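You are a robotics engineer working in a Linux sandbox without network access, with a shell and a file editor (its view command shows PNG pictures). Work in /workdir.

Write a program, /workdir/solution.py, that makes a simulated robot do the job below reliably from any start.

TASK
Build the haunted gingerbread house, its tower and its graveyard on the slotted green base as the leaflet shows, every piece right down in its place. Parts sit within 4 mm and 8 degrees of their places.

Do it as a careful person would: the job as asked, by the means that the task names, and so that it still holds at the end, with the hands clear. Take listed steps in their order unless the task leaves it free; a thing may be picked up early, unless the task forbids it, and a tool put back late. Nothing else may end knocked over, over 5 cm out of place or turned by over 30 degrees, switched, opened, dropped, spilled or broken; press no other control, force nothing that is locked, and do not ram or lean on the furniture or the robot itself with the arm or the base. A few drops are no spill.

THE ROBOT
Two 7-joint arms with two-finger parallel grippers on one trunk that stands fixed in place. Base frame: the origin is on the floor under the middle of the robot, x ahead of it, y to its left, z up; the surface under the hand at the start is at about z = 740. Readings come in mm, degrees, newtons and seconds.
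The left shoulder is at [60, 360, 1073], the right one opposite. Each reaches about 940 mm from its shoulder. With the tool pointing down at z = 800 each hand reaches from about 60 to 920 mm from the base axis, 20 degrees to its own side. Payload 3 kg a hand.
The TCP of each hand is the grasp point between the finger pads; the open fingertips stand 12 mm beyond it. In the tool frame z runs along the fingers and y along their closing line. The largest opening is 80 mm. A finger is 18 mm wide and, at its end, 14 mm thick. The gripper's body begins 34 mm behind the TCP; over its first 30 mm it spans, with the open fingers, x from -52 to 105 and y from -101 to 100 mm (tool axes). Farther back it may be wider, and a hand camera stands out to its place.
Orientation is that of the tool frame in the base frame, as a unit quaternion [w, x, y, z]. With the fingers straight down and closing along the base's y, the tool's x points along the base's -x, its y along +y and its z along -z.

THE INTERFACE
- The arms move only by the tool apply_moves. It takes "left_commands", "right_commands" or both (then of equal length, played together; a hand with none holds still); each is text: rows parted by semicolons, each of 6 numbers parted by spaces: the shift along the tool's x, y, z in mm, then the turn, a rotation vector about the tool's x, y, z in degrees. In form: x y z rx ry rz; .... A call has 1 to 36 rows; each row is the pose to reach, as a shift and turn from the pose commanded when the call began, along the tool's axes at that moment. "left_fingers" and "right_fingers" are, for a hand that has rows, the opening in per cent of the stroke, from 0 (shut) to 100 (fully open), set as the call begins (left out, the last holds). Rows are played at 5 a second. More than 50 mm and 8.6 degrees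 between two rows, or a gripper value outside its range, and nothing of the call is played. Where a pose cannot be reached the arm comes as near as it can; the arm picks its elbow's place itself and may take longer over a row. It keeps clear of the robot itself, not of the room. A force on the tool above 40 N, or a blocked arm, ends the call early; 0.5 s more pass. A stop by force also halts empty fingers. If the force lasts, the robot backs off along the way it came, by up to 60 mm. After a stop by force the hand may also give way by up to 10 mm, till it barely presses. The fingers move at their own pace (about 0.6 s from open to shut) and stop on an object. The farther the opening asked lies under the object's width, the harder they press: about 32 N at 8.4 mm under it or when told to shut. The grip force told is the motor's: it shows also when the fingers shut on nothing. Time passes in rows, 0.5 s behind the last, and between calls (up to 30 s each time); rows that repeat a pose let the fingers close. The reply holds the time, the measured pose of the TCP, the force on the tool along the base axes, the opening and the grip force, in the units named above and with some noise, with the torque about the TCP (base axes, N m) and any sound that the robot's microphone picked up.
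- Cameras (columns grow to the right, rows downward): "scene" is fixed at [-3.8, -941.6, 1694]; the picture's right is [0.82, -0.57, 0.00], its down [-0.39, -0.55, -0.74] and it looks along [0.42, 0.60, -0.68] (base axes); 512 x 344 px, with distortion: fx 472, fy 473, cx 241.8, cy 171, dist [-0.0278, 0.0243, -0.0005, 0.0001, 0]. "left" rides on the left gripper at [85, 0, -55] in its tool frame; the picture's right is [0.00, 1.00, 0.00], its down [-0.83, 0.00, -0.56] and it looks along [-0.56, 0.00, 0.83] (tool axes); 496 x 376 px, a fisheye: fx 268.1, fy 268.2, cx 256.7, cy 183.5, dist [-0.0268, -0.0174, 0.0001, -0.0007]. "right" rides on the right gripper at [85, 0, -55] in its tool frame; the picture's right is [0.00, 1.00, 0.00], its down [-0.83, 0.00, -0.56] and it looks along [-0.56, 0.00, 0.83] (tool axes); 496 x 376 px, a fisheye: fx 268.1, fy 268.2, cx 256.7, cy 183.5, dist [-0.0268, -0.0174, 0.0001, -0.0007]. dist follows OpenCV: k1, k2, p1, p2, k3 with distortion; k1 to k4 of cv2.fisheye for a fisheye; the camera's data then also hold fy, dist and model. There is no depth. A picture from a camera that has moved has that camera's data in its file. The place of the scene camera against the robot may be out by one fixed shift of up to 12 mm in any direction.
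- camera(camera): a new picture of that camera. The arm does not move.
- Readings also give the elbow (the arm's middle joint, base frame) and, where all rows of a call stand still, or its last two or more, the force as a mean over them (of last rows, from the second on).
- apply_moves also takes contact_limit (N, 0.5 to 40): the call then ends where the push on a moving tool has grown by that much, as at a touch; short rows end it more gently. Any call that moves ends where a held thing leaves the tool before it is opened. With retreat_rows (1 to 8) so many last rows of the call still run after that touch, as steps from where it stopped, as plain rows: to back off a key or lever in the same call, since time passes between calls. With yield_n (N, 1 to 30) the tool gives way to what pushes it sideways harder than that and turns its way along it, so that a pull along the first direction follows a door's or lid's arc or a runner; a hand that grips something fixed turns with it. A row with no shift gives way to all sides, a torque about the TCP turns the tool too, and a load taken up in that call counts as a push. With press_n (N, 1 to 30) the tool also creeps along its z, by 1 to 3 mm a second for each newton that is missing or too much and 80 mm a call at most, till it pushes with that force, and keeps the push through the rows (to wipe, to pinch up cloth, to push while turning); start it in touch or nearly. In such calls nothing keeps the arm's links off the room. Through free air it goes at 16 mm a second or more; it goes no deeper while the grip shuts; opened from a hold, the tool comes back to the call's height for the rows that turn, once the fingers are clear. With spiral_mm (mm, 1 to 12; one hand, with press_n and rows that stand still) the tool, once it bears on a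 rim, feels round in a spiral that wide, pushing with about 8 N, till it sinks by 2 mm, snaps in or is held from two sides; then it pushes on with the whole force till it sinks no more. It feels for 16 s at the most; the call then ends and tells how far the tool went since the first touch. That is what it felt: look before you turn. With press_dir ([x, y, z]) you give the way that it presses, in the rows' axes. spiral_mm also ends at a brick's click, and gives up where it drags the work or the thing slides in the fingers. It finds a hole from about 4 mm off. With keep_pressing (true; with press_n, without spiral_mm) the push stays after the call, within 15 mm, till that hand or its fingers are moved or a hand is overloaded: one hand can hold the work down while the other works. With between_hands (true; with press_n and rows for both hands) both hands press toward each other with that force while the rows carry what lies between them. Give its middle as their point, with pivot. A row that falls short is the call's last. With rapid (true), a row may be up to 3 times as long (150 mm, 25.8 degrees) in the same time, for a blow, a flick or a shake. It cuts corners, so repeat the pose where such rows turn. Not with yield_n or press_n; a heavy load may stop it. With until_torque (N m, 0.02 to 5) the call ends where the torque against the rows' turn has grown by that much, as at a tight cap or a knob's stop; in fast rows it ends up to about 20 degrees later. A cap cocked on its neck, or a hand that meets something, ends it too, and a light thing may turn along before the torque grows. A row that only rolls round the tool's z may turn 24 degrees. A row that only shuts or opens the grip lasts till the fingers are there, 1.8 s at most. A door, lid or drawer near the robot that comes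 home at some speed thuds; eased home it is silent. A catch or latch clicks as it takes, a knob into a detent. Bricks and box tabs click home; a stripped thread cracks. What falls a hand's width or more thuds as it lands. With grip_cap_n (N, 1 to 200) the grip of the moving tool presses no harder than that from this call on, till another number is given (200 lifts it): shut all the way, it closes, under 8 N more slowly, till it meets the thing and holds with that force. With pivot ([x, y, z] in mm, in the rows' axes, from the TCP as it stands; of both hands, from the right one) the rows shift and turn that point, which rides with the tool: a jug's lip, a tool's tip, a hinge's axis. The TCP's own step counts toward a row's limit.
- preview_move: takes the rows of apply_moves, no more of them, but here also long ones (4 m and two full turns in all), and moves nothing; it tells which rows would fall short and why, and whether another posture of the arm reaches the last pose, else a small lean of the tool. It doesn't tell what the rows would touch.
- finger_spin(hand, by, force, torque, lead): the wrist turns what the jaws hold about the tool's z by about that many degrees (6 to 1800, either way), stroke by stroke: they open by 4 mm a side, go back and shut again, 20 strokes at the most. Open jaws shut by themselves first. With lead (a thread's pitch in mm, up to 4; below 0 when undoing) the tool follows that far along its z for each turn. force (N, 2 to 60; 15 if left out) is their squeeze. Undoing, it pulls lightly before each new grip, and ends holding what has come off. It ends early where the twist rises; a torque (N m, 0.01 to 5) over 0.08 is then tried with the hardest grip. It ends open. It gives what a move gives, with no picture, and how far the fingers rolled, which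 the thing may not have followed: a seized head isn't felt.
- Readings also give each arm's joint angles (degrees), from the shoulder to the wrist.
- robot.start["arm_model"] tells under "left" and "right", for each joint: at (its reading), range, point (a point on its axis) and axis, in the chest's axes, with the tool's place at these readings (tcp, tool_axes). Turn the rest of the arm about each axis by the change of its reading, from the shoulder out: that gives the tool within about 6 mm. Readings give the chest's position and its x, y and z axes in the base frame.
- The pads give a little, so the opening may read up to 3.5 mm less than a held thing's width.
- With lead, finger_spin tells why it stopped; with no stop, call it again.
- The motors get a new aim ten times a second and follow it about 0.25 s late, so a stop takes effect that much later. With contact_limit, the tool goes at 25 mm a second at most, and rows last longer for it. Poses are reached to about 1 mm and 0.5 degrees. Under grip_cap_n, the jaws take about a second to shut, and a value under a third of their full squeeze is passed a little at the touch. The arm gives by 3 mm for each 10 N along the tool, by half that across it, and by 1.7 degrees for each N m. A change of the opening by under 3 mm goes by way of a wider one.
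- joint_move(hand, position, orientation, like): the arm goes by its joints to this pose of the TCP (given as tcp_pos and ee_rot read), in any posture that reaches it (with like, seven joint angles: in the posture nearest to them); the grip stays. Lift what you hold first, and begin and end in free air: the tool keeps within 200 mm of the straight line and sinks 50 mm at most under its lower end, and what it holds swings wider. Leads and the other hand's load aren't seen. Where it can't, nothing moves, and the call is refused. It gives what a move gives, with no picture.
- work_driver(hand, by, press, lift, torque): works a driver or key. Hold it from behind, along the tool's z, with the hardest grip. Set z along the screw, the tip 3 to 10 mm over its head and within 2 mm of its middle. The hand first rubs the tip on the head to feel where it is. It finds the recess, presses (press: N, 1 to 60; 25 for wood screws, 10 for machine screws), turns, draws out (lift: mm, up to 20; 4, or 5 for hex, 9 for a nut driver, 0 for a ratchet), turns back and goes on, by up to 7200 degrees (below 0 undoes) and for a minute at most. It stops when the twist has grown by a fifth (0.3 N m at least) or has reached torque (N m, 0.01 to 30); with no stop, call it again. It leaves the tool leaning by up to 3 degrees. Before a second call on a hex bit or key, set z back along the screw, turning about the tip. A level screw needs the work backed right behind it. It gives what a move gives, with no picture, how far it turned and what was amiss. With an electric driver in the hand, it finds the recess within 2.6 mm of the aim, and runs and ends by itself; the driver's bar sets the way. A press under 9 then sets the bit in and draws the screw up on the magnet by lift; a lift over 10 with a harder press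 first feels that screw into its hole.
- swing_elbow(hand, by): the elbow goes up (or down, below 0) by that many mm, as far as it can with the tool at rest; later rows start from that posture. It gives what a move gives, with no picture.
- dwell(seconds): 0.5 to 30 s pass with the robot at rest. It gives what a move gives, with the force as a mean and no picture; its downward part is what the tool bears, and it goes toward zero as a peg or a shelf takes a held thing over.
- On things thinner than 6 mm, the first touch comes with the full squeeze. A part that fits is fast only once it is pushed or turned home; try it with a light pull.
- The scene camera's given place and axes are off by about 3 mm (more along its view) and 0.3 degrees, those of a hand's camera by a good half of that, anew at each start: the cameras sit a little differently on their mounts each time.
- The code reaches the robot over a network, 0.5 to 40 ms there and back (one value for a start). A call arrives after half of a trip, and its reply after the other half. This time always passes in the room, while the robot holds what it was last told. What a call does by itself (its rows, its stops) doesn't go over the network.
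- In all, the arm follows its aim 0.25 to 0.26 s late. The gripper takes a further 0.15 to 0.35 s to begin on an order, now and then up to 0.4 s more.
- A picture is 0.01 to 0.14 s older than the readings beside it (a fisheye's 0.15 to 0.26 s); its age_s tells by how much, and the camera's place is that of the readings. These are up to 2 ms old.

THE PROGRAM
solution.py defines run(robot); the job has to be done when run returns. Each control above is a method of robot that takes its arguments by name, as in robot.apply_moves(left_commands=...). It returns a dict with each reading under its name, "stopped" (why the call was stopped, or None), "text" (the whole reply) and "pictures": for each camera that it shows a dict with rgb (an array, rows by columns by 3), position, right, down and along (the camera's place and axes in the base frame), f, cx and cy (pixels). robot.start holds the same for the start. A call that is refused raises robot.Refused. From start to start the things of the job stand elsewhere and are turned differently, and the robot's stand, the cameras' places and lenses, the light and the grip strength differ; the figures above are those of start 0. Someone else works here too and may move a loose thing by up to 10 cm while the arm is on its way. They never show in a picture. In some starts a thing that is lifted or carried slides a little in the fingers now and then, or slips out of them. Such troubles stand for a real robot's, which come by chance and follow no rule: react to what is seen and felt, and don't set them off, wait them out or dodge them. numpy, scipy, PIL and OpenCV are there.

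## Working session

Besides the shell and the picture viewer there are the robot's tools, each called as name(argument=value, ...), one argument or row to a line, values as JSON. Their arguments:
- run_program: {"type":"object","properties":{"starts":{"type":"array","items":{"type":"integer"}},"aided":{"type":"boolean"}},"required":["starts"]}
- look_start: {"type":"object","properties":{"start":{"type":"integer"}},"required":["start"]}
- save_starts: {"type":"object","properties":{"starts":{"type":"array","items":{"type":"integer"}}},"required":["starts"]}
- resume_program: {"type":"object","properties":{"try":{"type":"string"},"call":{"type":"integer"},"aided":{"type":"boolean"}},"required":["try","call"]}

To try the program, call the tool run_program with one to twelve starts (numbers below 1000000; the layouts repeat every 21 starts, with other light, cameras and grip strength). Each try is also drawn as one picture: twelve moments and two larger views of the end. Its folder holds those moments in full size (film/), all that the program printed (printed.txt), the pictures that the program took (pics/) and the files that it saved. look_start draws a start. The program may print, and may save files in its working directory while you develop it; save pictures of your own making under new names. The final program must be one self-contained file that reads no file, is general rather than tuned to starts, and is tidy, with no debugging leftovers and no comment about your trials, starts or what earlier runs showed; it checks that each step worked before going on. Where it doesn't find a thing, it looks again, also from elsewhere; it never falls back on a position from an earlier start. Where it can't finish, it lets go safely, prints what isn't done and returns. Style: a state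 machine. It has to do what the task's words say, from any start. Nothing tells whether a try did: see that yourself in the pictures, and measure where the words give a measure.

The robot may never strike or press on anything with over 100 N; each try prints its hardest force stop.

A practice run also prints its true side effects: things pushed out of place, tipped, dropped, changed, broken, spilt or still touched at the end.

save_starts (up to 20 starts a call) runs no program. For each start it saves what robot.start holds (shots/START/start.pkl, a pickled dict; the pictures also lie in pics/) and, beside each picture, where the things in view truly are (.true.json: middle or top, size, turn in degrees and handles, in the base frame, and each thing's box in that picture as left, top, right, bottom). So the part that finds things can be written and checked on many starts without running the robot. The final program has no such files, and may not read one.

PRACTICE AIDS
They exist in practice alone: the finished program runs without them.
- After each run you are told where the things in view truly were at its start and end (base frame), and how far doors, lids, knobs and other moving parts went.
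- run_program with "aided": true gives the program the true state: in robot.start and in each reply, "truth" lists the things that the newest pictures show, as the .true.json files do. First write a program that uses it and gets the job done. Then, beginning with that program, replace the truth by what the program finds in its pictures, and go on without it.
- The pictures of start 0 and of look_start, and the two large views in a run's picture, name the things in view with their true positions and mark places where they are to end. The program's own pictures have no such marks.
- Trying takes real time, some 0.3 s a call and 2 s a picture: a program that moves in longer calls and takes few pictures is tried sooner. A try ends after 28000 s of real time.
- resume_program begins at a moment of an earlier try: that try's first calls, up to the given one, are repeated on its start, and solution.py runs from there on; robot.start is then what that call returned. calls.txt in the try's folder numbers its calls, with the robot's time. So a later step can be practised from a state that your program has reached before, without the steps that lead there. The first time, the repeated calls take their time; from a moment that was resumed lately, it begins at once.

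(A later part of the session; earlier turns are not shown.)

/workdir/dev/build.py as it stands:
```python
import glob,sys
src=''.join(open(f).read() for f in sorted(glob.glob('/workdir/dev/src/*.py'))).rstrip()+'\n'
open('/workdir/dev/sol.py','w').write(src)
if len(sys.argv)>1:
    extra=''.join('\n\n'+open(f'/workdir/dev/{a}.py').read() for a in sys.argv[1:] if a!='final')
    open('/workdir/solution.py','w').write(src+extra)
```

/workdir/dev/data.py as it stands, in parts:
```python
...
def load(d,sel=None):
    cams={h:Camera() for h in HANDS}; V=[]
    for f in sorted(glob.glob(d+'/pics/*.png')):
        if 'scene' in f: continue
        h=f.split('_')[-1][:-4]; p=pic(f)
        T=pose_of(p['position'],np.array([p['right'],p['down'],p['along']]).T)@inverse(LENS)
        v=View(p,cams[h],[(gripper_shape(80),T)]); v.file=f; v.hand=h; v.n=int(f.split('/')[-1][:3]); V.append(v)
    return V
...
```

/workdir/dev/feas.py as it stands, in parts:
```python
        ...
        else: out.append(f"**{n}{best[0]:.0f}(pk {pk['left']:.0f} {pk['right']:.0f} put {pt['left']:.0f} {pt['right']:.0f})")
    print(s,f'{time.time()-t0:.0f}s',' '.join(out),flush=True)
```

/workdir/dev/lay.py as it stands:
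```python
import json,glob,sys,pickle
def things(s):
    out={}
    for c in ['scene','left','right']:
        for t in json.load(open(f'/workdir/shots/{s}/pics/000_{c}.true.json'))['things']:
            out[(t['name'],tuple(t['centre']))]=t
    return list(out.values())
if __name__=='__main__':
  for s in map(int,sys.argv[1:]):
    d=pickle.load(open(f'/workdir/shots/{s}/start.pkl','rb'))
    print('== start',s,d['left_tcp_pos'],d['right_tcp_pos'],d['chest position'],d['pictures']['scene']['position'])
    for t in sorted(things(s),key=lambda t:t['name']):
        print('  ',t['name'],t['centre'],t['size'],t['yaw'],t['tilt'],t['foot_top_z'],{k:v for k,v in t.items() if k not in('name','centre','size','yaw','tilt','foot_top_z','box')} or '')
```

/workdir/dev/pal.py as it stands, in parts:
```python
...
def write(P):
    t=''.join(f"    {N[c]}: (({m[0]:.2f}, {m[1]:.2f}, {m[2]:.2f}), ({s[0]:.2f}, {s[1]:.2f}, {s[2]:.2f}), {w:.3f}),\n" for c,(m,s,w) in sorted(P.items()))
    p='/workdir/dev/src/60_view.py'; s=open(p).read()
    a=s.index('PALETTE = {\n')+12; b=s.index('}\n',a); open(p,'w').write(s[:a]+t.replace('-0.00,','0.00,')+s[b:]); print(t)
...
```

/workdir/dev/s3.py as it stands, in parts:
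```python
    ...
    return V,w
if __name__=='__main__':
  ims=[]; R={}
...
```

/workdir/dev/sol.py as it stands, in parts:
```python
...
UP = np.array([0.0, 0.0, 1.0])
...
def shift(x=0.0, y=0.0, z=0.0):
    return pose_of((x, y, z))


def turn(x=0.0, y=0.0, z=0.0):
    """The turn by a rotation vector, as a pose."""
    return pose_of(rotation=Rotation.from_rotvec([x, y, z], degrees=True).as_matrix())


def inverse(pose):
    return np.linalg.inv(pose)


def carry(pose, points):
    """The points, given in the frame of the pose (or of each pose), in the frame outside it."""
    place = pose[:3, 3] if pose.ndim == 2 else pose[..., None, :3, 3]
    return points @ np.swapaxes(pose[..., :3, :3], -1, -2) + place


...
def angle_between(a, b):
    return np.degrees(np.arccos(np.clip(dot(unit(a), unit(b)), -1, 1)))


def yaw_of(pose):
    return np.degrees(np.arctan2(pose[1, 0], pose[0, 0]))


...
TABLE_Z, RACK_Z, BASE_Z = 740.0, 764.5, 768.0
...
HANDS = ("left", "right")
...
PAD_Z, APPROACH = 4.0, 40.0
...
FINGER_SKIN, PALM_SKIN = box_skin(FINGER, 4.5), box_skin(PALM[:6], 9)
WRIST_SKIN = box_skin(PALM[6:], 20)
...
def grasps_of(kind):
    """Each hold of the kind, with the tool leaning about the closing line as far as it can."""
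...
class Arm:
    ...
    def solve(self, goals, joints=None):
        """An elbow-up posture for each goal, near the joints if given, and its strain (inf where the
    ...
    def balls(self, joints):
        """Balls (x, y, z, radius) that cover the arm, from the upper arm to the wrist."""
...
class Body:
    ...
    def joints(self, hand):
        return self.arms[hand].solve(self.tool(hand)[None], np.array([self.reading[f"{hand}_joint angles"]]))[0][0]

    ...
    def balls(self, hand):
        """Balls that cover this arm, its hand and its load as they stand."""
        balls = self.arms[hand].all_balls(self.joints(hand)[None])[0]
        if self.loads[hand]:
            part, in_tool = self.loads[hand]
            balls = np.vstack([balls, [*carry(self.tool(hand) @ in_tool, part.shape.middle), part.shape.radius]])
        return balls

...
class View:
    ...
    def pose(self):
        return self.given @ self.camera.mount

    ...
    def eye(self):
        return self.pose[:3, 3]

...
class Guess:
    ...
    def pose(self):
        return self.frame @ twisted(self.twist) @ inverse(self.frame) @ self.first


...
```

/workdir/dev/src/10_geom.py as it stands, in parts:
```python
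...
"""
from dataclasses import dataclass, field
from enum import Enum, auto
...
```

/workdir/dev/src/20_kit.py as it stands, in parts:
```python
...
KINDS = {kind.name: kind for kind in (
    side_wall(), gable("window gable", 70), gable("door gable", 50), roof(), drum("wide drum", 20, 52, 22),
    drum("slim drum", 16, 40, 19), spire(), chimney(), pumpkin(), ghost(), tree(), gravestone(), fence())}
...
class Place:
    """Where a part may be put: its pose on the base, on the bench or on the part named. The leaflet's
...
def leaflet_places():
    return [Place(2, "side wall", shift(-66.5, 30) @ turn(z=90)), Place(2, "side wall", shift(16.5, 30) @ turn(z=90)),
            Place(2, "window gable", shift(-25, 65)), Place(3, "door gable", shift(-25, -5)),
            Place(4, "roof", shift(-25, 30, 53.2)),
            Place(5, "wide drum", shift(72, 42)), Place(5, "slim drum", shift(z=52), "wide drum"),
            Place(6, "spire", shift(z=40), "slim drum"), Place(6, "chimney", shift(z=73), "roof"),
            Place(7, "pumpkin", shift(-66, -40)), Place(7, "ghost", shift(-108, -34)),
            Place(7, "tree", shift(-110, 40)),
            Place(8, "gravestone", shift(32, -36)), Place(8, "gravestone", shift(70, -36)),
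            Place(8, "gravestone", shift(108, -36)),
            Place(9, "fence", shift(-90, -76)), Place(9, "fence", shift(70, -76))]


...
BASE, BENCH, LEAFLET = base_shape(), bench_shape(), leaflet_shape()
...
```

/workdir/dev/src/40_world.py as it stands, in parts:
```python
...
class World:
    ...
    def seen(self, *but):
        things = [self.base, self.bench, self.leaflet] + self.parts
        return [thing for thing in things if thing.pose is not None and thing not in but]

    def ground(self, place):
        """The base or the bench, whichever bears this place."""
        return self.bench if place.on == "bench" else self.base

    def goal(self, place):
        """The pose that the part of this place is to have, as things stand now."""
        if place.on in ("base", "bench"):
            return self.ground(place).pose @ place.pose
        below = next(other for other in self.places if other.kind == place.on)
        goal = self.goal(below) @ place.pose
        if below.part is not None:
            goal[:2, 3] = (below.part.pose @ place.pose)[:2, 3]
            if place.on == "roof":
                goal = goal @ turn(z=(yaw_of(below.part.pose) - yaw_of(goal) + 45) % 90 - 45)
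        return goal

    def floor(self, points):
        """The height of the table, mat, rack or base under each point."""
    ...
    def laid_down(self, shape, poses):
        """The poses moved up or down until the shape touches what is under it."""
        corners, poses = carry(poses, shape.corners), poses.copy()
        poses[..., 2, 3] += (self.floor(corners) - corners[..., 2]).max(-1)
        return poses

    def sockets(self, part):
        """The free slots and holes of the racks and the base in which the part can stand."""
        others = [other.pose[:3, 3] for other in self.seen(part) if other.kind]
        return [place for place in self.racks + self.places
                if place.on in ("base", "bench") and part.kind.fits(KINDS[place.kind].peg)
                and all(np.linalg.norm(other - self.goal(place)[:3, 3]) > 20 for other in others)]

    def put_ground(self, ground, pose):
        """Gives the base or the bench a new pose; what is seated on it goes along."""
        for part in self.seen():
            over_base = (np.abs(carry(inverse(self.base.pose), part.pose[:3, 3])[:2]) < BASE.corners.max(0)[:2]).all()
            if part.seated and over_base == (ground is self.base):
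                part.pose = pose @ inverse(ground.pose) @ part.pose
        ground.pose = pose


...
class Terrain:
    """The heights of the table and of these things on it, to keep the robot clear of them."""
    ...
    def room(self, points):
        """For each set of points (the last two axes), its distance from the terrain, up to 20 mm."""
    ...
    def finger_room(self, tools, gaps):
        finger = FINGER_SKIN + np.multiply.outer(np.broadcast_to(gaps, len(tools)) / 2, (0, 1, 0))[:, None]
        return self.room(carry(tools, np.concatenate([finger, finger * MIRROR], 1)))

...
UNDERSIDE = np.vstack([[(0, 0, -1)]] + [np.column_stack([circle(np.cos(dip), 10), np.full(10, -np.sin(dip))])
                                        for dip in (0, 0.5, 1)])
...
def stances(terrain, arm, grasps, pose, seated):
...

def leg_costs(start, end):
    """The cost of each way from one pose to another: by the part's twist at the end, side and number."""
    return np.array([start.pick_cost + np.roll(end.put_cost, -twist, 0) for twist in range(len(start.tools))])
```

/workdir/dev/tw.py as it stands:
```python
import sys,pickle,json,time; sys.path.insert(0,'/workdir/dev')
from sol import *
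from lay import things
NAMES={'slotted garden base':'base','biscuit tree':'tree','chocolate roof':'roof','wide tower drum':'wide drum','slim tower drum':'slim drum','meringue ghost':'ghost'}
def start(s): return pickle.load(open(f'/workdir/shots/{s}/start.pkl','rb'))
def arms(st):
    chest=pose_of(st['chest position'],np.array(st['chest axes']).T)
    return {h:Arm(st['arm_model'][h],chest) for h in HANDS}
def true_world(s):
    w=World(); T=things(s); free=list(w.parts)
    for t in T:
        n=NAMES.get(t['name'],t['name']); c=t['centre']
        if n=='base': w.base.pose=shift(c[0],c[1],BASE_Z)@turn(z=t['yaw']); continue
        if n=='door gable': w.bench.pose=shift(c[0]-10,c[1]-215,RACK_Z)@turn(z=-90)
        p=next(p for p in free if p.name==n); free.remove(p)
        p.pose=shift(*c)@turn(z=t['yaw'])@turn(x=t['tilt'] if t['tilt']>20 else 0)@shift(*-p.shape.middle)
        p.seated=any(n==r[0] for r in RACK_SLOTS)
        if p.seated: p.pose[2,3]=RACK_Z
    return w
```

```bash
cd /workdir/dev; export OMP_NUM_THREADS=1 OPENBLAS_NUM_THREADS=1; python build.py; cat > /tmp/l.py <<'E'
import sys; sys.path.insert(0,'/workdir/dev')
from tw import *
for s in range(21):
    w=true_world(s)
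    o=f"{s:2d} bench {w.bench.pose[:2,3].round()} base {w.base.pose[:2,3].round()} y{yaw_of(w.base.pose):.0f} | "
    for p in w.parts:
        if p.pose is not None and not p.seated:
            l=carry(inverse(w.bench.pose),p.middle)
            o+=f"{p.name[:4]}({l[0]:.0f},{l[1]:.0f} t{angle_between(p.pose[:3,2],UP):.0f}) "
    print(o)
E
python /tmp/l.py; ls /tmp/w*.pkl | wc -l; cat ../shots/0/pics/000_scene.true.json | head -c 1500
```

```text
 0 bench [630. -92.] base [630. -92.] y-90 | roof(251,122 t0) wide(-4,-156 t0) slim(436,-104 t90) spir(139,-131 t0) chim(424,-28 t0) 
 1 bench [580.  58.] base [580.  58.] y-90 | roof(337,135 t0) wide(426,-44 t90) slim(223,70 t0) spir(190,-162 t0) chim(385,-138 t0) 
 2 bench [630. -42.] base [630. -42.] y-90 | roof(306,160 t0) wide(22,-151 t0) slim(455,90 t90) spir(73,137 t0) chim(169,149 t0) 
 3 bench [780. -92.] base [800. -47.] y3 | roof(426,36 t0) wide(144,160 t0) slim(430,-65 t90) spir(155,74 t0) chim(118,-11 t0) 
 4 bench [730. -42.] base [730. -42.] y-90 | roof(297,169 t0) wide(119,-147 t0) slim(282,-160 t0) spir(56,154 t0) chim(386,-38 t0) 
 5 bench [630.  58.] base [630.  58.] y-90 | roof(244,127 t0) wide(17,-134 t0) slim(24,133 t0) spir(415,62 t31) chim(412,-117 t0) 
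 6 bench [630. 108.] base [630. 108.] y-90 | roof(323,175 t0) wide(120,-133 t0) slim(96,134 t0) spir(252,62 t31) chim(154,139 t0) 
 7 bench [630.  58.] base [630.  58.] y-90 | roof(185,156 t0) wide(389,-131 t0) slim(331,66 t0) spir(336,160 t0) chim(147,-157 t0) 
 8 bench [680.   8.] base [680.   8.] y-90 | roof(297,140 t0) wide(412,-26 t0) slim(52,148 t0) spir(203,55 t0) chim(211,-148 t0) 
 9 bench [730. -42.] base [730. -42.] y-90 | roof(259,117 t0) wide(-92,133 t0) slim(53,-129 t0) spir(227,-159 t0) chim(426,5 t0) 
10 bench [580.  58.] base [580.  58.] y-90 | roof(262,98 t0) wide(375,116 t0) slim(423,-35 t0) spir(413,41 t0) chim(419,-119 t0) 
11 bench [580.  58.] base [580.  58.] y-90 | roof(262,98 t0) wide(84,-152 t0) slim(-24,-150 t0) spir(372,81 t0) chim(239,-189 t0) 
12 bench [630.   8.] base [658.   6.] y78 | roof(262,98 t0) wide(235,-153 t0) slim(-13,-136 t0) spir(443,11 t116) chim(363,113 t0) 
13 bench [680. -92.] base [642. -58.] y-173 | roof(234,98 t0) wide(369,109 t0) slim(207,209 t90) spir(463,-98 t116) chim(303,-179 t0) 
14 bench [630.  58.] base [630.  58.] y-90 | roof(236,134 t0) wide(27,-149 t0) slim(425,-26 t0) spir(453,-115 t116) chim(344,107 t0) 
15 bench [680. -92.] base [680. -92.] y-90 | roof(437,8 t0) wide(201,98 t0) slim(300,217 t89) spir(384,-143 t0) chim(367,121 t0) 
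16 bench [730.  58.] base [786. 111.] y1 | roof(306,142 t0) wide(188,87 t0) slim(124,40 t90) spir(231,-164 t0) chim(444,-63 t84) 
17 bench [630.  58.] base [630.  58.] y-90 | roof(294,151 t0) wide(418,-29 t0) slim(410,60 t0) spir(432,-134 t116) chim(97,-136 t0) 
18 bench [680. -92.] base [ 721. -103.] y-91 | roof(279,116 t0) wide(321,-158 t0) slim(456,-59 t90) spir(468,-141 t116) chim(447,37 t84) 
19 bench [730. -42.] base [710. -34.] y-16 | roof(279,128 t0) wide(435,41 t90) slim(255,-189 t0) spir(426,-38 t0) chim(147,116 t0) 
20 bench [730. -42.] base [730. -42.] y-90 | roof(297,184 t0) wide(171,159 t0) slim(176,-185 t0) spir(286,62 t0) chim(70,-140 t0) 
21
{"time_s": 0.0, "things": [{"name": "slotted garden base", "centre": [630.0, -92.0, 760.0], "size": [284.0, 184.0, 17.0], "yaw": -90.0, "tilt": 0, "foot_top_z": [752.0, 769.0], "box": [201, 126, 304, 204]}, {"name": "door gable", "centre": [640.0, 123.0, 813.0], "size": [90.0, 7.0, 114.0], "yaw": -90.0, "tilt": 0, "foot_top_z": [755.0, 870.0], "box": [207, 98, 224, 131]}, {"name": "window gable", "centre": [730.0, 123.0, 813.0], "size": [90.0, 7.0, 114.0], "yaw": -90.0, "tilt": 0, "foot_top_z": [755.0, 870.0], "box": [230, 91, 247, 121]}, {"name": "side wall", "centre": [585.0, 123.0, 789.0], "size": [61.0, 7.0, 68.0], "yaw": -90.0, "tilt": 0, "foot_top_z": [755.0, 823.0], "box": [195, 111, 207, 135]}, {"name": "side wall", "centre": [640.0, 228.0, 789.0], "size": [61.0, 7.0, 68.0], "yaw": -90.0, "tilt": 0, "foot_top_z": [755.0, 823.0], "box": [193, 90, 205, 113]}, {"name": "biscuit tree", "centre": [730.0, 228.0, 805.0], "size": [46.0, 7.0, 99.0], "yaw": -90.0, "tilt": 0, "foot_top_z": [755.0, 854.0], "box": [216, 76, 225, 92]}, {"name": "fence", "centre": [530.0, 123.0, 775.0], "size": [73.0, 7.0, 38.0], "yaw": -90.0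, "tilt": 0, "foot_top_z": [755.0, 794.0], "box": [179, 124, 194, 143]}, {"name": "fence", "centre": [585.0, 228.0, 775.0], "size": [73.0, 7.0, 38.0], "yaw": -90.0, "tilt": 0, "foot_top_z": [755.0, 794.0], "box": [178, 102, 191, 120]}, {"name": "gravestone", "centre": [518.0, -287.0, 778.0], "size": [26.0, 7.0, 44.0], "yaw": -90.0, "tilt": 0, "foot_top_z": [755.
```

View /workdir/start0/pics/000_scene.png

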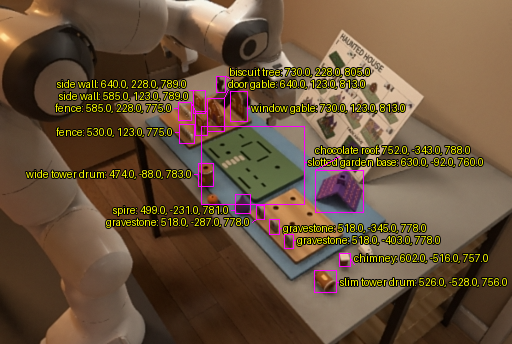

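```bash
cd /workdir/dev; export OMP_NUM_THREADS=1 OPENBLAS_NUM_THREADS=1; head -30 ../runs/012_start43/calls.txt; cat > /tmp/p.py <<'E'
from data import *
from copy import deepcopy
def cp(w): return deepcopy(w,{id(f):f for t in [w.base,w.bench,w.leaflet]+w.parts for f in (t.shape,t.kind)})
def putcosts(w,A,pose):
    w=cp(w); w.base.pose=pose; out=[]
    for p in w.parts: p.pose=None
    for pl,p in zip(w.places,w.parts):
        T=Terrain(w.seen()); g=w.goal(pl)
        out.append(min(stances(T,A[h],grasps_of(p.kind),g,True).put_cost.min() for h in HANDS))
        p.pose=g; pl.part=p
    return out
for s in map(int,sys.argv[1:]):
    w=World(); M,P=pickle.load(open(f'/tmp/w{s if s>42 else 63}.pkl','rb'))
    for t,(p,se) in zip([w.base,w.bench,w.leaflet]+w.parts,P): t.pose,t.seated=p,se
    A=arms(start(s%21)); t0=time.time()
    c=putcosts(w,A,w.base.pose); print(s%21,'now',' '.join('%.1f'%x for x in c),'%.1fs'%(time.time()-t0), 'leaflet',carry(inverse(w.bench.pose),w.leaflet.pose[:3,3]).round(),round(yaw_of(w.leaflet.pose)))
    if max(c)>4.5:
        for yaw in (yaw_of(w.base.pose),-90):
            for y in (0,-30,-60):
                pose=shift(*carry(w.bench.pose,np.array([0,y,BASE_Z-RACK_Z])))@turn(z=yaw)
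                print('   ',round(yaw),y,' '.join('%.1f'%x for x in putcosts(w,A,pose)))
E
cp /tmp/p.py p1.py; (python p1.py 45 46 51 54 55 > /tmp/o1 &  python p1.py 58 60 61 62 43 57 > /tmp/o2; wait); cat /tmp/o1 /tmp/o2
```

```text
1 1.6 s apply_moves
2 1.6 s camera
3 4.8 s apply_moves
4 4.8 s camera
5 6.4 s apply_moves
6 6.5 s camera
7 10.2 s apply_moves
8 10.2 s camera
9 15.7 s apply_moves
10 15.7 s camera
11 18.6 s apply_moves
12 20.4 s apply_moves
13 20.4 s camera
14 22.8 s apply_moves
15 22.8 s camera
16 24.6 s apply_moves
17 24.6 s camera
18 27.8 s apply_moves
19 27.8 s camera
20 32.4 s apply_moves
21 32.4 s camera
22 35.8 s apply_moves
3 now 0.0 0.2 0.0 0.0 0.1 inf 2.2 1.5 0.0 1.5 0.4 0.0 inf inf inf 0.4 inf 5.7s leaflet [-87. 255. -24.] -89
    3 0 0.0 0.1 0.0 0.0 0.0 inf 1.0 1.1 0.0 1.4 0.4 0.0 0.5 inf inf 0.4 inf
    3 -30 0.0 0.0 0.0 0.0 0.0 inf 0.1 0.2 0.0 1.4 0.4 0.0 0.5 inf inf 0.4 0.6
    3 -60 0.0 0.0 0.0 0.0 0.0 0.8 0.1 0.1 0.0 1.4 0.4 0.0 0.5 inf inf 0.4 0.4
    -90 0 0.1 0.0 2.1 0.0 0.0 0.1 0.1 0.1 0.0 1.4 0.4 1.1 0.5 3.4 0.3 0.4 0.4
    -90 -30 0.0 0.0 0.3 0.0 0.0 0.1 0.0 0.1 0.0 1.5 0.4 0.2 0.5 3.4 0.3 0.4 0.4
    -90 -60 0.0 0.0 0.0 0.0 0.0 0.1 0.0 0.1 0.0 1.6 0.4 0.0 0.5 3.4 0.3 0.4 0.4
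4 now 0.0 0.0 0.2 0.0 0.0 0.1 0.0 0.1 0.0 2.0 0.4 0.0 0.6 3.6 0.3 0.4 0.4 4.9s leaflet [-52. 267. -25.] -99
9 now 0.0 0.0 0.2 0.0 0.0 0.1 0.0 0.1 0.0 1.8 0.4 0.0 0.6 3.6 0.3 0.4 0.4 5.9s leaflet [-150.  241.  -24.] -104
12 now 0.0 0.0 0.0 0.0 0.0 0.1 0.0 0.1 0.0 2.5 0.4 0.0 0.9 3.2 0.3 0.4 0.4 6.0s leaflet [ 29. 223. -24.] -84
13 now 0.0 0.0 0.0 0.0 0.0 0.1 0.0 0.4 0.0 1.5 2.0 0.0 0.5 3.3 0.5 0.4 0.4 6.8s leaflet [-46. 263. -25.] -79
16 now 0.0 0.0 0.0 0.0 0.0 inf 0.1 0.3 0.0 1.4 0.5 0.0 inf inf inf 0.4 inf 5.7s leaflet [ 49. 228. -24.] -93
    1 0 0.0 0.0 0.0 0.0 0.0 0.3 0.1 0.1 0.0 1.4 0.6 0.0 0.6 inf inf 0.4 1.1
    1 -30 0.0 0.0 0.0 0.0 0.0 0.2 0.0 0.1 0.0 1.3 0.6 0.0 0.5 inf inf 0.4 0.5
    1 -60 0.0 0.0 0.0 0.0 0.0 0.1 0.0 0.1 0.0 1.3 0.6 0.0 0.5 inf inf 0.4 0.4
    -90 0 0.0 0.0 0.0 0.0 0.0 0.1 0.1 0.1 0.0 1.8 0.4 0.0 0.8 3.0 0.3 0.4 0.4
    -90 -30 0.0 0.0 0.0 0.0 0.0 0.1 0.0 0.1 0.0 1.9 0.4 0.0 0.8 3.0 0.3 0.4 0.4
    -90 -60 0.0 0.0 0.0 0.0 0.0 0.1 0.0 0.1 0.0 1.8 0.4 0.0 0.8 3.0 0.2 0.4 0.4
18 now 0.0 0.0 0.0 0.0 0.0 0.1 0.0 0.1 0.0 1.7 0.4 0.0 0.5 3.6 0.3 0.4 0.4 5.8s leaflet [-140.  231.  -25.] -94
19 now 0.0 0.0 0.0 0.0 0.0 inf 0.1 0.1 0.0 1.5 0.6 0.0 0.6 4.4 inf 0.4 0.4 5.0s leaflet [115. 248. -24.] -92
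    -16 0 0.0 0.0 0.0 0.0 0.0 inf 0.1 0.1 0.0 1.4 0.5 0.0 0.7 inf inf 0.4 0.4
    -16 -30 0.0 0.0 0.0 0.0 0.0 0.8 0.1 0.1 0.0 1.4 0.6 0.0 0.6 3.8 inf 0.5 0.4
    -16 -60 0.0 0.0 0.0 0.0 0.0 0.2 0.0 0.1 0.0 1.3 0.7 0.0 0.6 3.0 1.4 0.5 0.4
    -90 0 0.0 0.0 0.2 0.0 0.0 0.1 0.0 0.1 0.0 2.0 0.4 0.0 0.6 3.4 0.3 0.4 0.4
    -90 -30 0.0 0.0 0.0 0.0 0.0 0.1 0.0 0.1 0.0 2.0 0.4 0.0 0.7 3.3 0.3 0.4 0.4
    -90 -60 0.0 0.0 0.0 0.0 0.0 0.1 0.0 0.1 0.0 2.1 0.4 0.0 0.8 3.0 0.3 0.4 0.4
20 now 0.0 0.0 0.2 0.0 0.0 0.1 0.0 0.1 0.0 1.7 0.4 0.0 0.6 3.4 0.3 0.4 0.4 5.6s leaflet [-134.  246.  -24.] -105
1 now 0.0 0.0 0.0 0.0 0.0 0.1 0.0 0.1 0.0 1.9 0.5 0.0 0.8 3.2 0.2 0.4 0.4 6.2s leaflet [-66. 252. -24.] -96
15 now 0.0 0.0 0.0 0.0 0.0 0.1 0.0 0.1 0.0 1.6 0.4 0.0 0.5 3.4 0.3 0.4 0.4 5.5s leaflet [-60. 252. -24.] -92
```

```bash
cd /workdir/dev; export OMP_NUM_THREADS=1 OPENBLAS_NUM_THREADS=1
python - <<'E'
import re
def sub(f,a,b):
    s=open(f).read(); assert a in s,(f,a); open(f,'w').write(s.replace(a,b))
sub('src/20_kit.py','''Place(8, "gravestone", shift(32, -36)), Place(8, "gravestone", shift(70, -36)),''','''Place(8, "gravestone", shift(70, -36)), Place(8, "gravestone", shift(32, -36)),''')
sub('src/10_geom.py','from dataclasses import','from collections import Counter\nfrom copy import deepcopy\nfrom dataclasses import')
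sub('src/40_world.py','''    def ground(self, place):''','''    def copy(self):
        things = [self.base, self.bench, self.leaflet] + self.parts
        return deepcopy(self, {id(fixed): fixed for thing in things for fixed in (thing.shape, thing.kind)})

    def open_places(self):
        return [place for place in self.places if place.part is None]

    def spare_parts(self, kind=None):
        """The parts, of this kind if one is named, that are not yet in a place of the leaflet."""
        return [part for part in self.parts
                if kind in (None, part.name) and all(place.part is not part for place in self.places)]

    def below(self, place):
        """The place of the part that bears this one, if a part does."""
        return next((other for other in self.places if other.kind == place.on), None)

    def ground(self, place):''')
sub('src/40_world.py','''        if place.on in ("base", "bench"):
            return self.ground(place).pose @ place.pose
        below = next(other for other in self.places if other.kind == place.on)
''','''        below = self.below(place)
        if below is None:
            return self.ground(place).pose @ place.pose
''')
sub('src/40_world.py','''    def put_ground(self, ground, pose):
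        """Gives the base or the bench a new pose; what is seated on it goes along."""
        for part in self.seen():
            over_base = (np.abs(carry(inverse(self.base.pose), part.pose[:3, 3])[:2]) < BASE.corners.max(0)[:2]).all()
            if part.seated and over_base == (ground is self.base):
                part.pose = pose @ inverse(ground.pose) @ part.pose
        ground.pose = pose
''','''    def borne_by(self, ground):
        """The parts that are seated on the base, or those on the bench."""
        seated = [part for part in self.seen() if part.seated]
        over = [np.abs(carry(inverse(self.base.pose), part.pose[:3, 3])) < BASE.corners.max(0) for part in seated]
        return [part for part, (x, y, _) in zip(seated, over) if (x and y) == (ground is self.base)]

    def put_ground(self, ground, pose):
        """Gives the base or the bench a new pose; what is seated on it goes along."""
        for part in self.borne_by(ground):
            part.pose = pose @ inverse(ground.pose) @ part.pose
        ground.pose = pose
''')
s=open('src/40_world.py').read()
i=s.index('def leg_costs')
open('src/40_world.py','w').write(s[:i])
E
cat > src/45_plan.py <<'E'
@dataclass
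class Leg:
    """One carrying of a part: where it is let go and by how many of its sides it is turned there;
    the hand, the grasp and its width, and the posture and the opening for picking it up."""
    cost: float
    part: Thing
    place: Place
    twist: int
    hand: str
    grasp: np.ndarray
    width: float
    joints: np.ndarray
    opening: float


def heading_costs(part):
    """The cost of each twist at the part's place, for showing another side than the leaflet does."""
    kind = part.kind
    return (20 if kind.faces == 1 else 3) * part.faced * (np.arange(kind.sides) % (kind.sides // kind.faces) > 0)


class Ways:
    """The ways in which a part can be carried from where it is."""
    STOPOVER = 3.0

    def __init__(self, world, arms, part):
        self.world, self.arms, self.part = world, arms, part
        self.terrain, self.grasps = Terrain(world.seen(part)), grasps_of(part.kind)
        self.start = self.at(part.pose, part.seated)

    def at(self, pose, seated=True):
        return [stances(self.terrain, self.arms[hand], self.grasps, pose, seated) for hand in HANDS]

    def costs(self, start, end):
        """The cost of each way between two poses: by the twist at the end, hand, side and number."""
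        return np.array([[here.pick_cost + np.roll(there.put_cost, -twist, 0) for here, there in zip(start, end)]
                         for twist in range(self.part.kind.sides)])

    def leg(self, place, end, later):
        """The best leg to this place, given what each twist there costs later."""
        costs = self.costs(self.start, end) + np.reshape(later, (-1, 1, 1, 1))
        twist, hand, side, number = np.unravel_index(costs.argmin(), costs.shape)
        here = self.start[hand]
        return Leg(costs.min(), self.part, place, twist, HANDS[hand], self.grasps.tools[side, number],
                   self.grasps.widths[number], here.joints[side, number], here.pick_opening[side, number])

    def stopovers(self, end, headings, sockets):
        """The first legs of the ways on which the part is stood in one of these sockets and gripped anew."""
        for socket in sockets:
            middle = self.at(self.world.goal(socket))
            onward = self.costs(middle, end).min((1, 2, 3))
            later = [np.min(onward + np.roll(headings, -twist)) for twist in range(len(onward))]
            yield self.leg(socket, middle, np.array(later) + self.STOPOVER + (socket.on == "base"))

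    def first_leg(self, place):
        """The first leg of the best way to this place of the leaflet."""
        end, headings = self.at(self.world.goal(place)), heading_costs(self.part)
        legs = [self.leg(place, end, headings)]
        if legs[0].cost > 2 * self.STOPOVER and min(here.pick_cost.min() for here in self.start) < np.inf:
            legs += self.stopovers(end, headings, self.world.sockets(self.part))
        return min(legs, key=lambda leg: leg.cost)

    def leg_to_rack(self):
        """The best leg to a rack from which the part can be picked up again; None if there is none."""
        legs = []
        for socket in self.world.sockets(self.part):
            if socket.on == "bench":
                end = self.at(self.world.goal(socket))
                legs.append(self.leg(socket, end, min(np.median(np.sort(there.pick_cost, None)[:20]) for there in end)))
        return min((leg for leg in legs if leg.cost < np.inf), key=lambda leg: leg.cost, default=None)


def best_leg(world, arms, place):
    """The first leg for filling this place with one of the parts seen; None if there is no way."""
    legs = [Ways(world, arms, part).first_leg(place) for part in world.spare_parts(place.kind) if part.pose is not None]
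    return min((leg for leg in legs if leg.cost < np.inf), key=lambda leg: leg.cost, default=None)


def rehearsal(world):
    """Fills the open places of a copy of the world one by one, yielding the copy and the place before each."""
    world = world.copy()
    for place in world.open_places():
        yield world, place
        place.part = world.spare_parts(place.kind)[0]
        place.part.pose, place.part.seated = world.goal(place), True


def hardest_place(world, arms, base_pose):
    """The highest cost of letting a part go at one of the open places, with the base at this pose."""
    world, worst = world.copy(), 0.0
    world.put_ground(world.base, base_pose)
    for part in world.spare_parts():
        part.pose = None
    for later, place in rehearsal(world):
        terrain, grasps = Terrain(later.seen()), grasps_of(KINDS[place.kind])
        worst = max(worst, min(stances(terrain, arm, grasps, later.goal(place), True).put_cost.min() for arm in arms.values()))
        if worst == np.inf:
            break
    return worst


def shut_in(world, arms):
    """The loose parts that will be much harder to pick up in their turn than they are now."""
    def pick_cost(within, part):
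        return min(here.pick_cost.min() for here in Ways(within, arms, part).start)

    parts = []
    for later, place in rehearsal(world):
        part = later.spare_parts(place.kind)[0]
        now = world.parts[later.parts.index(part)]
        if part.pose is not None and not part.seated and (cost := pick_cost(later, part)) > 6:
            parts += [now] * bool(cost > pick_cost(world, now) + 4)
    return parts


# ----------------------------------------------------------------------------------------------
# Sliding the base to where the hands can reach all of it
# ----------------------------------------------------------------------------------------------

BASE_RIM = np.unique(BASE.edges["at"][:, :2].round(), axis=0) @ np.eye(2, 3) - 7.5 * UP


def better_base_pose(world, arms):
    """A pose square on the mat for the base, if its places are out of reach where it stands; else None."""
    if hardest_place(world, arms, world.base.pose) < 8:
        return None
    poses = [world.bench.pose @ shift(0, -nearer, BASE_Z - RACK_Z) for nearer in (0, 30, 60)]
    costs = [hardest_place(world, arms, pose) + 0.3 * number for number, pose in enumerate(poses)]
    return poses[np.argmin(costs)] if min(costs) < 8 else None


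def base_path(world, goal):
    """Close poses that lead the base to the goal, clear of the racks and, where it can be, of loose parts."""
    start, step, half = world.base.pose, 5.0, 14
    swing = (yaw_of(goal) - yaw_of(start) + 180) % 360 - 180
    shares = np.linspace(0, 1, 12 + int(abs(swing) / 3))
    offsets = step * np.stack(np.meshgrid(*[np.arange(-half, half + 1)] * 2, [0], indexing="ij"), -1)[:, :, 0]
    loose = [part for part in world.spare_parts() if part.pose is not None and part.kind.peg and not part.seated]
    terrains = Terrain(world.seen(world.base, *world.borne_by(world.base), *loose)), Terrain(loose)
    middles = [shift(*(share * (goal - start)[:3, 3])) @ start @ turn(z=share * swing) for share in shares]
    totals = [np.where(offsets.any(-1), 1e6, 0).astype(np.float32)]
    for middle in middles[1:]:
        fixed, movable = (terrain.room(carry(middle, BASE_RIM) + offsets[:, :, None]) for terrain in terrains)
        costs = 5 * np.clip(7 - fixed, 0, 7) ** 2 + 3 * (movable < 7) + np.linalg.norm(offsets, axis=-1) / 100
        totals.append(cv2.erode(totals[-1], np.ones((3, 3))) + costs.astype(np.float32))
    cell, path = np.array([half, half]), []
    for middle, before in zip(middles[:0:-1], totals[-2::-1]):
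        path.append(shift(*offsets[tuple(cell)]) @ middle)
        cells = np.clip(cell + np.array(list(product((0, -1, 1), repeat=2))), 0, 2 * half)
        cell = cells[before[tuple(cells.T)].argmin()]
    return path[::-1]


def swept_parts(world, path):
    """The loose parts that the base would touch on this path."""
    return [part for part in world.spare_parts() if part.pose is not None and not part.seated
            and Terrain([part]).room(carry(np.array(path), BASE_RIM)).min() < 5]


E
python build.py; cat > p2.py <<'E'
from data import *
def world(s):
    w=World(); M,P=pickle.load(open(f'/tmp/w{s+42 if s else 63}.pkl','rb'))
    for t,(p,se) in zip([w.base,w.bench,w.leaflet]+w.parts,P): t.pose,t.seated=p,se; t.doubt=t.doubt or (0 if se or not t.kind else 1); t.faced=True
    return w
def do(w,leg):
    p=leg.part; p.pose=w.goal(leg.place)@p.kind.twist(leg.twist); p.seated=True; p.doubt=0
    return f"{p.name[:4]}:{leg.hand[0]}{leg.cost:.0f}"
if __name__=='__main__':
  for s in map(int,sys.argv[1:]):
    w=world(s); A=arms(start(s)); t0=time.time(); out=[]
    g=better_base_pose(w,A); out.append('%.0fs'%(time.time()-t0))
    if g is not None:
        path=base_path(w,g); sw=swept_parts(w,path)
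        T=Terrain([w.bench,w.leaflet])
        out.append(f"BASE {carry(inverse(w.bench.pose),g[:3,3]).round()} n{len(path)} room {T.room(carry(np.array(path),BASE_RIM)).min()} swept {[p.name for p in sw]} {time.time()-t0:.0f}s")
        for p in sw:
            l=Ways(w,A,p).leg_to_rack(); out.append('early '+(do(w,l) if l else 'NONE'))
        w.put_ground(w.base,g)
    for p in shut_in(w,A):
        l=Ways(w,A,p).leg_to_rack(); out.append('shut '+(do(w,l) if l else 'NONE'))
    out.append('%.0fs'%(time.time()-t0))
    for pl in w.places:
        for n in range(4):
            l=best_leg(w,A,pl)
            if l is None: out.append('**NONE '+pl.kind); p=w.spare_parts(pl.kind)[0]; p.pose=w.goal(pl); pl.part=p; break
            r=do(w,l)
            if l.place is pl and heading_costs(l.part)[l.twist]<10:
                pl.part=l.part
                if l.cost>3 or n: out.append(r+('(head)' if heading_costs(l.part)[l.twist] else ''))
                break
            out.append(r+'>'+l.place.on)
    print(s,f'{time.time()-t0:.0f}s',' '.join(out),flush=True)
E
(python p2.py 3 12 13 0 1 2 4 5 6 7 > /tmp/o1 2>&1 &  python p2.py 16 19 8 9 10 11 14 15 17 18 20 > /tmp/o2 2>&1; wait); cat /tmp/o1 /tmp/o2
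```

```text
3 54s 16s 18s side:l3 wind:l9 **NONE wide drum **NONE slim drum pump:r3 **NONE ghost tree:l4>bench tree:l0 **NONE gravestone **NONE gravestone **NONE fence
12 43s 19s 21s **NONE spire pump:r5 **NONE gravestone
13 52s 22s 24s **NONE slim drum spir:r3 pump:r7>bench pump:r3 ghos:r6>bench ghos:l3 **NONE gravestone
0 52s 22s 24s **NONE slim drum ghos:r10>bench ghos:r1 **NONE gravestone
1 44s 22s 24s ghos:l3 **NONE gravestone
2 48s 22s 25s slim:r4 **NONE gravestone
4 41s 18s shut NONE shut pump:r1 24s **NONE spire pump:r3 **NONE gravestone
5 53s 23s 26s pump:r7 **NONE gravestone
6 44s 20s 24s **NONE gravestone
7 52s 24s 28s **NONE gravestone
16 66s 18s 20s **NONE wide drum **NONE slim drum **NONE chimney ghos:r11>bench ghos:r1 **NONE gravestone **NONE gravestone **NONE gravestone **NONE fence
19 41s 15s 16s **NONE wide drum **NONE gravestone **NONE gravestone
8 47s 22s 24s **NONE ghost **NONE gravestone
9 47s 19s shut wide:l2 26s **NONE gravestone
10 53s 25s 28s **NONE gravestone
11 53s 22s 25s pump:r3 ghos:l4>bench ghos:r1 **NONE gravestone
14 50s 20s 23s spir:r3 pump:r4 ghos:r4>bench ghos:l1 **NONE gravestone
15 40s 19s 21s **NONE slim drum **NONE gravestone
17 52s 24s 27s spir:r4 **NONE gravestone
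18 53s 22s 25s slim:r7(head) **NONE chimney pump:r3 **NONE gravestone
20 43s 20s 23s **NONE pumpkin **NONE gravestone
```

```bash
cd /workdir/dev; export OMP_NUM_THREADS=1 OPENBLAS_NUM_THREADS=1
sed -i 's/Place(8, "gravestone", shift(70, -36)), Place(8, "gravestone", shift(32, -36)),/Place(8, "gravestone", shift(32, -36)), Place(8, "gravestone", shift(70, -36)),/' src/20_kit.py; python build.py
cat > p3.py <<'E'
from p2 import *
for a in sys.argv[1:]:
    s,n=a.split(':'); s=int(s); w=world(s); A=arms(start(s))
    for later,pl in rehearsal(w):
        if pl.kind.startswith(n):
            p=later.spare_parts(pl.kind)[0]; W=Ways(later,A,p); end=W.at(later.goal(pl))
            print(a,'at',carry(inverse(w.bench.pose),p.middle).round(1),'world',p.middle.round(),'tilt %.0f'%angle_between(p.pose[:3,2],UP),'dir',p.pose[:2,2].round(2),'low %.1f'%(carry(p.pose,p.shape.corners)[:,2]-w.floor(carry(p.pose,p.shape.corners))).min(),'pick',[round(h.pick_cost.min(),1) for h in W.start],'put',[round(h.put_cost.min(),1) for h in end],'direct %.1f'%W.costs(W.start,end).min())
            print('    near',[(q.name,int(np.linalg.norm(q.middle-p.middle))) for q in later.seen(p) if np.linalg.norm(q.middle-p.middle)<130])
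            for so in later.sockets(p):
                m=W.at(later.goal(so)); print('    ',so.kind,so.on,'%.1f %.1f'%(W.costs(W.start,m).min(),W.costs(m,end).min()),end='')
            print(); break
E
python p3.py 0:slim 13:slim 15:slim 8:ghost 20:pump 12:spire 4:spire 18:chim
```

```text
0:slim at [ 436.  -103.8  -11.3] world [ 526. -528.  753.] tilt 95 dir [ 0.01 -1.  ] low -4.7 pick [np.float64(inf), np.float64(inf)] put [np.float64(0.4), np.float64(0.0)] direct inf
    near [('chimney', 77), ('gravestone', 127)]
     wide drum bench inf 0.0     slim drum bench inf 0.0     spire bench inf 0.0     pumpkin bench inf 0.0     ghost bench inf 0.0     pumpkin base inf 1.6     ghost base inf 0.2
13:slim at [207.1 209.9  -9.9] world [ 888. -301.  755.] tilt 91 dir [ 1.   -0.04] low -1.8 pick [np.float64(inf), np.float64(inf)] put [np.float64(0.0), np.float64(0.0)] direct inf
    near [('pumpkin', 69), ('ghost', 108)]
     wide drum bench inf 0.0     slim drum bench inf 0.0     spire bench inf 0.0     pumpkin bench inf 0.0     ghost bench inf 0.0     pumpkin base inf 0.9     ghost base inf 0.2
15:slim at [299.4 216.3  -9.8] world [ 896. -391.  755.] tilt 97 dir [ 0.99 -0.07] low -3.9 pick [np.float64(inf), np.float64(inf)] put [np.float64(0.8), np.float64(0.0)] direct inf
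    near [('chimney', 117)]
     wide drum bench inf 0.0     slim drum bench inf 0.0     spire bench inf 0.0     pumpkin bench inf 0.0     ghost bench inf 0.0     pumpkin base inf 1.5     ghost base inf 0.2
8:ghost at [170.5 205.2 -10.5] world [ 886. -163.  754.] tilt 99 dir [0.99 0.06] low 1.3 pick [np.float64(inf), np.float64(inf)] put [np.float64(0.4), np.float64(0.7)] direct inf
    near []
     wide drum bench inf 1.1     slim drum bench inf 1.2     spire bench inf 1.2     pumpkin bench inf 0.8     ghost bench inf 0.9     ghost base inf 0.9
20:pump at [420.8 -63.2  -7.8] world [ 668. -464.  757.] tilt 147 dir [ 0.41 -0.36] low 0.4 pick [np.float64(inf), np.float64(inf)] put [np.float64(2.7), np.float64(2.0)] direct inf
    near [('ghost', 67), ('gravestone', 121)]
     wide drum bench inf 3.4     slim drum bench inf 3.4     spire bench inf 3.3     pumpkin bench inf 3.3     ghost bench inf 3.3     pumpkin base inf 4.0     ghost base inf 3.4
12:spire at [444.3  11.1 -12.6] world [ 641. -437.  752.] tilt 114 dir [-0.12 -0.91] low -2.3 pick [np.float64(inf), np.float64(0.3)] put [np.float64(0.6), np.float64(0.6)] direct inf
    near [('pumpkin', 95)]
     wide drum bench inf 2.6     slim drum bench inf 2.6     spire bench inf 2.6     pumpkin bench inf 2.6     ghost bench inf 2.6     pumpkin base inf inf     ghost base inf 2.8
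4:spire at [ 56.5 152.2  16.5] world [883. -98. 781.] tilt 0 dir [0. 0.] low 0.1 pick [np.float64(inf), np.float64(inf)] put [np.float64(1.3), np.float64(0.6)] direct inf
    near [('side wall', 129), ('window gable', 124), ('wide drum', 112), ('slim drum', 124), ('pumpkin', 65)]
     wide drum bench inf 2.8     slim drum bench inf 2.8     spire bench inf 2.8     pumpkin bench inf 2.8     ghost bench inf 2.8     pumpkin base inf inf     ghost base inf 2.8
18:chim at [448.5  36.7 -14.9] world [ 715. -541.  750.] tilt 87 dir [-0.15 -0.99] low -1.3 pick [np.float64(inf), np.float64(inf)] put [np.float64(0.1), np.float64(0.0)] direct inf
    near []
     chimney bench inf 0.0
```

```bash
cd /workdir/dev; export OMP_NUM_THREADS=1 OPENBLAS_NUM_THREADS=1
python - <<'E'
s=open('p2.py').read()
s=s.replace("    return w\ndef do","    for p in w.parts:\n        if not p.seated: p.pose=w.laid_down(p.shape,p.pose)\n    return w\ndef do")
open('p2.py','w').write(s)
E
cat > why.py <<'E'
from p2 import *
def why(terrain,arm,grasps,pose,seated):
    tools, sides = (pose @ grasps.tools).reshape(-1, 4, 4), len(grasps.tools)
    widths = np.tile(grasps.widths, sides); lean = angle_between(tools[:, :3, 2], -UP)
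    slant = np.degrees(np.arcsin(np.abs(tools[:, 2, 1]).clip(0, 1)))
    live=(lean<86)&((slant<30)|seated); o=[live.sum()]
    j,st=arm.solve(tools); live&=np.isfinite(st); o.append(live.sum())
    live&=np.isfinite(arm.solve(shift(z=APPROACH)@tools,j)[1]); o.append(live.sum())
    b=arm.balls(j); under=(b[:, :, None, :3] + b[:, :, None, 3:] * UNDERSIDE).reshape(len(b),-1,3)
    R=np.array([terrain.room(carry(tools,PALM_SKIN))-3.5,terrain.room(carry(tools,WRIST_SKIN))-7,terrain.room(under)-5,terrain.finger_room(tools,widths+7)]).T
    print('  counts',[int(x) for x in o])
    for i in np.nonzero(live)[0][np.argsort(-R[live].min(1))][:4]: print('     lean %.0f slant %.0f strain %.1f palm/wrist/arm/finger'%(lean[i],slant[i],st[i]),R[i].round(1))
if __name__=='__main__':
 for a in sys.argv[1:]:
    s,n=a.split(':'); s=int(s); w=world(s); A=arms(start(s))
    for later,pl in rehearsal(w):
        if pl.kind.startswith(n):
            p=later.spare_parts(pl.kind)[0]; W=Ways(later,A,p); print(a,[round(h.pick_cost.min(),1) for h in W.start])
            why(W.terrain,A['right'],W.grasps,p.pose,p.seated); break
E
python why.py 0:slim 13:slim 15:slim 8:ghost 20:pump 4:spire 18:chim
```

```text
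0:slim [np.float64(inf), np.float64(0.4)]
  counts [144, 144, 144]
     lean 8 slant 6 strain 0.0 palm/wrist/arm/finger [ 8. 13. 15.  5.]
     lean 8 slant 6 strain 0.0 palm/wrist/arm/finger [ 8. 13. 15.  5.]
     lean 8 slant 6 strain 0.0 palm/wrist/arm/finger [ 8.  13.  15.   4.3]
     lean 8 slant 6 strain 0.0 palm/wrist/arm/finger [ 8.  13.  15.   4.3]
13:slim [np.float64(inf), np.float64(inf)]
  counts [144, 0, 0]
15:slim [np.float64(inf), np.float64(inf)]
  counts [144, 0, 0]
8:ghost [np.float64(inf), np.float64(inf)]
  counts [136, 0, 0]
20:pump [np.float64(inf), np.float64(inf)]
  counts [64, 22, 22]
     lean 62 slant 16 strain 0.1 palm/wrist/arm/finger [-16.3   4.9  15.   -6.6]
     lean 62 slant 16 strain 0.1 palm/wrist/arm/finger [-18.9   2.3  15.   -9.1]
     lean 59 slant 8 strain 0.4 palm/wrist/arm/finger [-21.1  13.   15.   -3. ]
     lean 59 slant 8 strain 0.5 palm/wrist/arm/finger [-21.6  13.   15.   -5.5]
4:spire [np.float64(inf), np.float64(inf)]
  counts [432, 65, 65]
     lean 30 slant 0 strain 0.6 palm/wrist/arm/finger [-21.7 -21.1   5.    7. ]
     lean 30 slant 0 strain 0.7 palm/wrist/arm/finger [-25.7 -25.1   5.    4.7]
     lean 30 slant 0 strain 2.0 palm/wrist/arm/finger [-42.3   7.    9.    8.7]
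     lean 30 slant 0 strain 0.3 palm/wrist/arm/finger [-54.4 -17.8   9.    5. ]
18:chim [np.float64(inf), np.float64(2.2)]
  counts [36, 36, 36]
     lean 5 slant 4 strain 0.0 palm/wrist/arm/finger [16.5 13.  15.   0.9]
     lean 5 slant 4 strain 0.0 palm/wrist/arm/finger [16.5 13.  15.   0.9]
     lean 5 slant 4 strain 0.0 palm/wrist/arm/finger [16.5 13.  15.   0.7]
     lean 5 slant 4 strain 0.0 palm/wrist/arm/finger [16.5 13.  15.   0.7]
```

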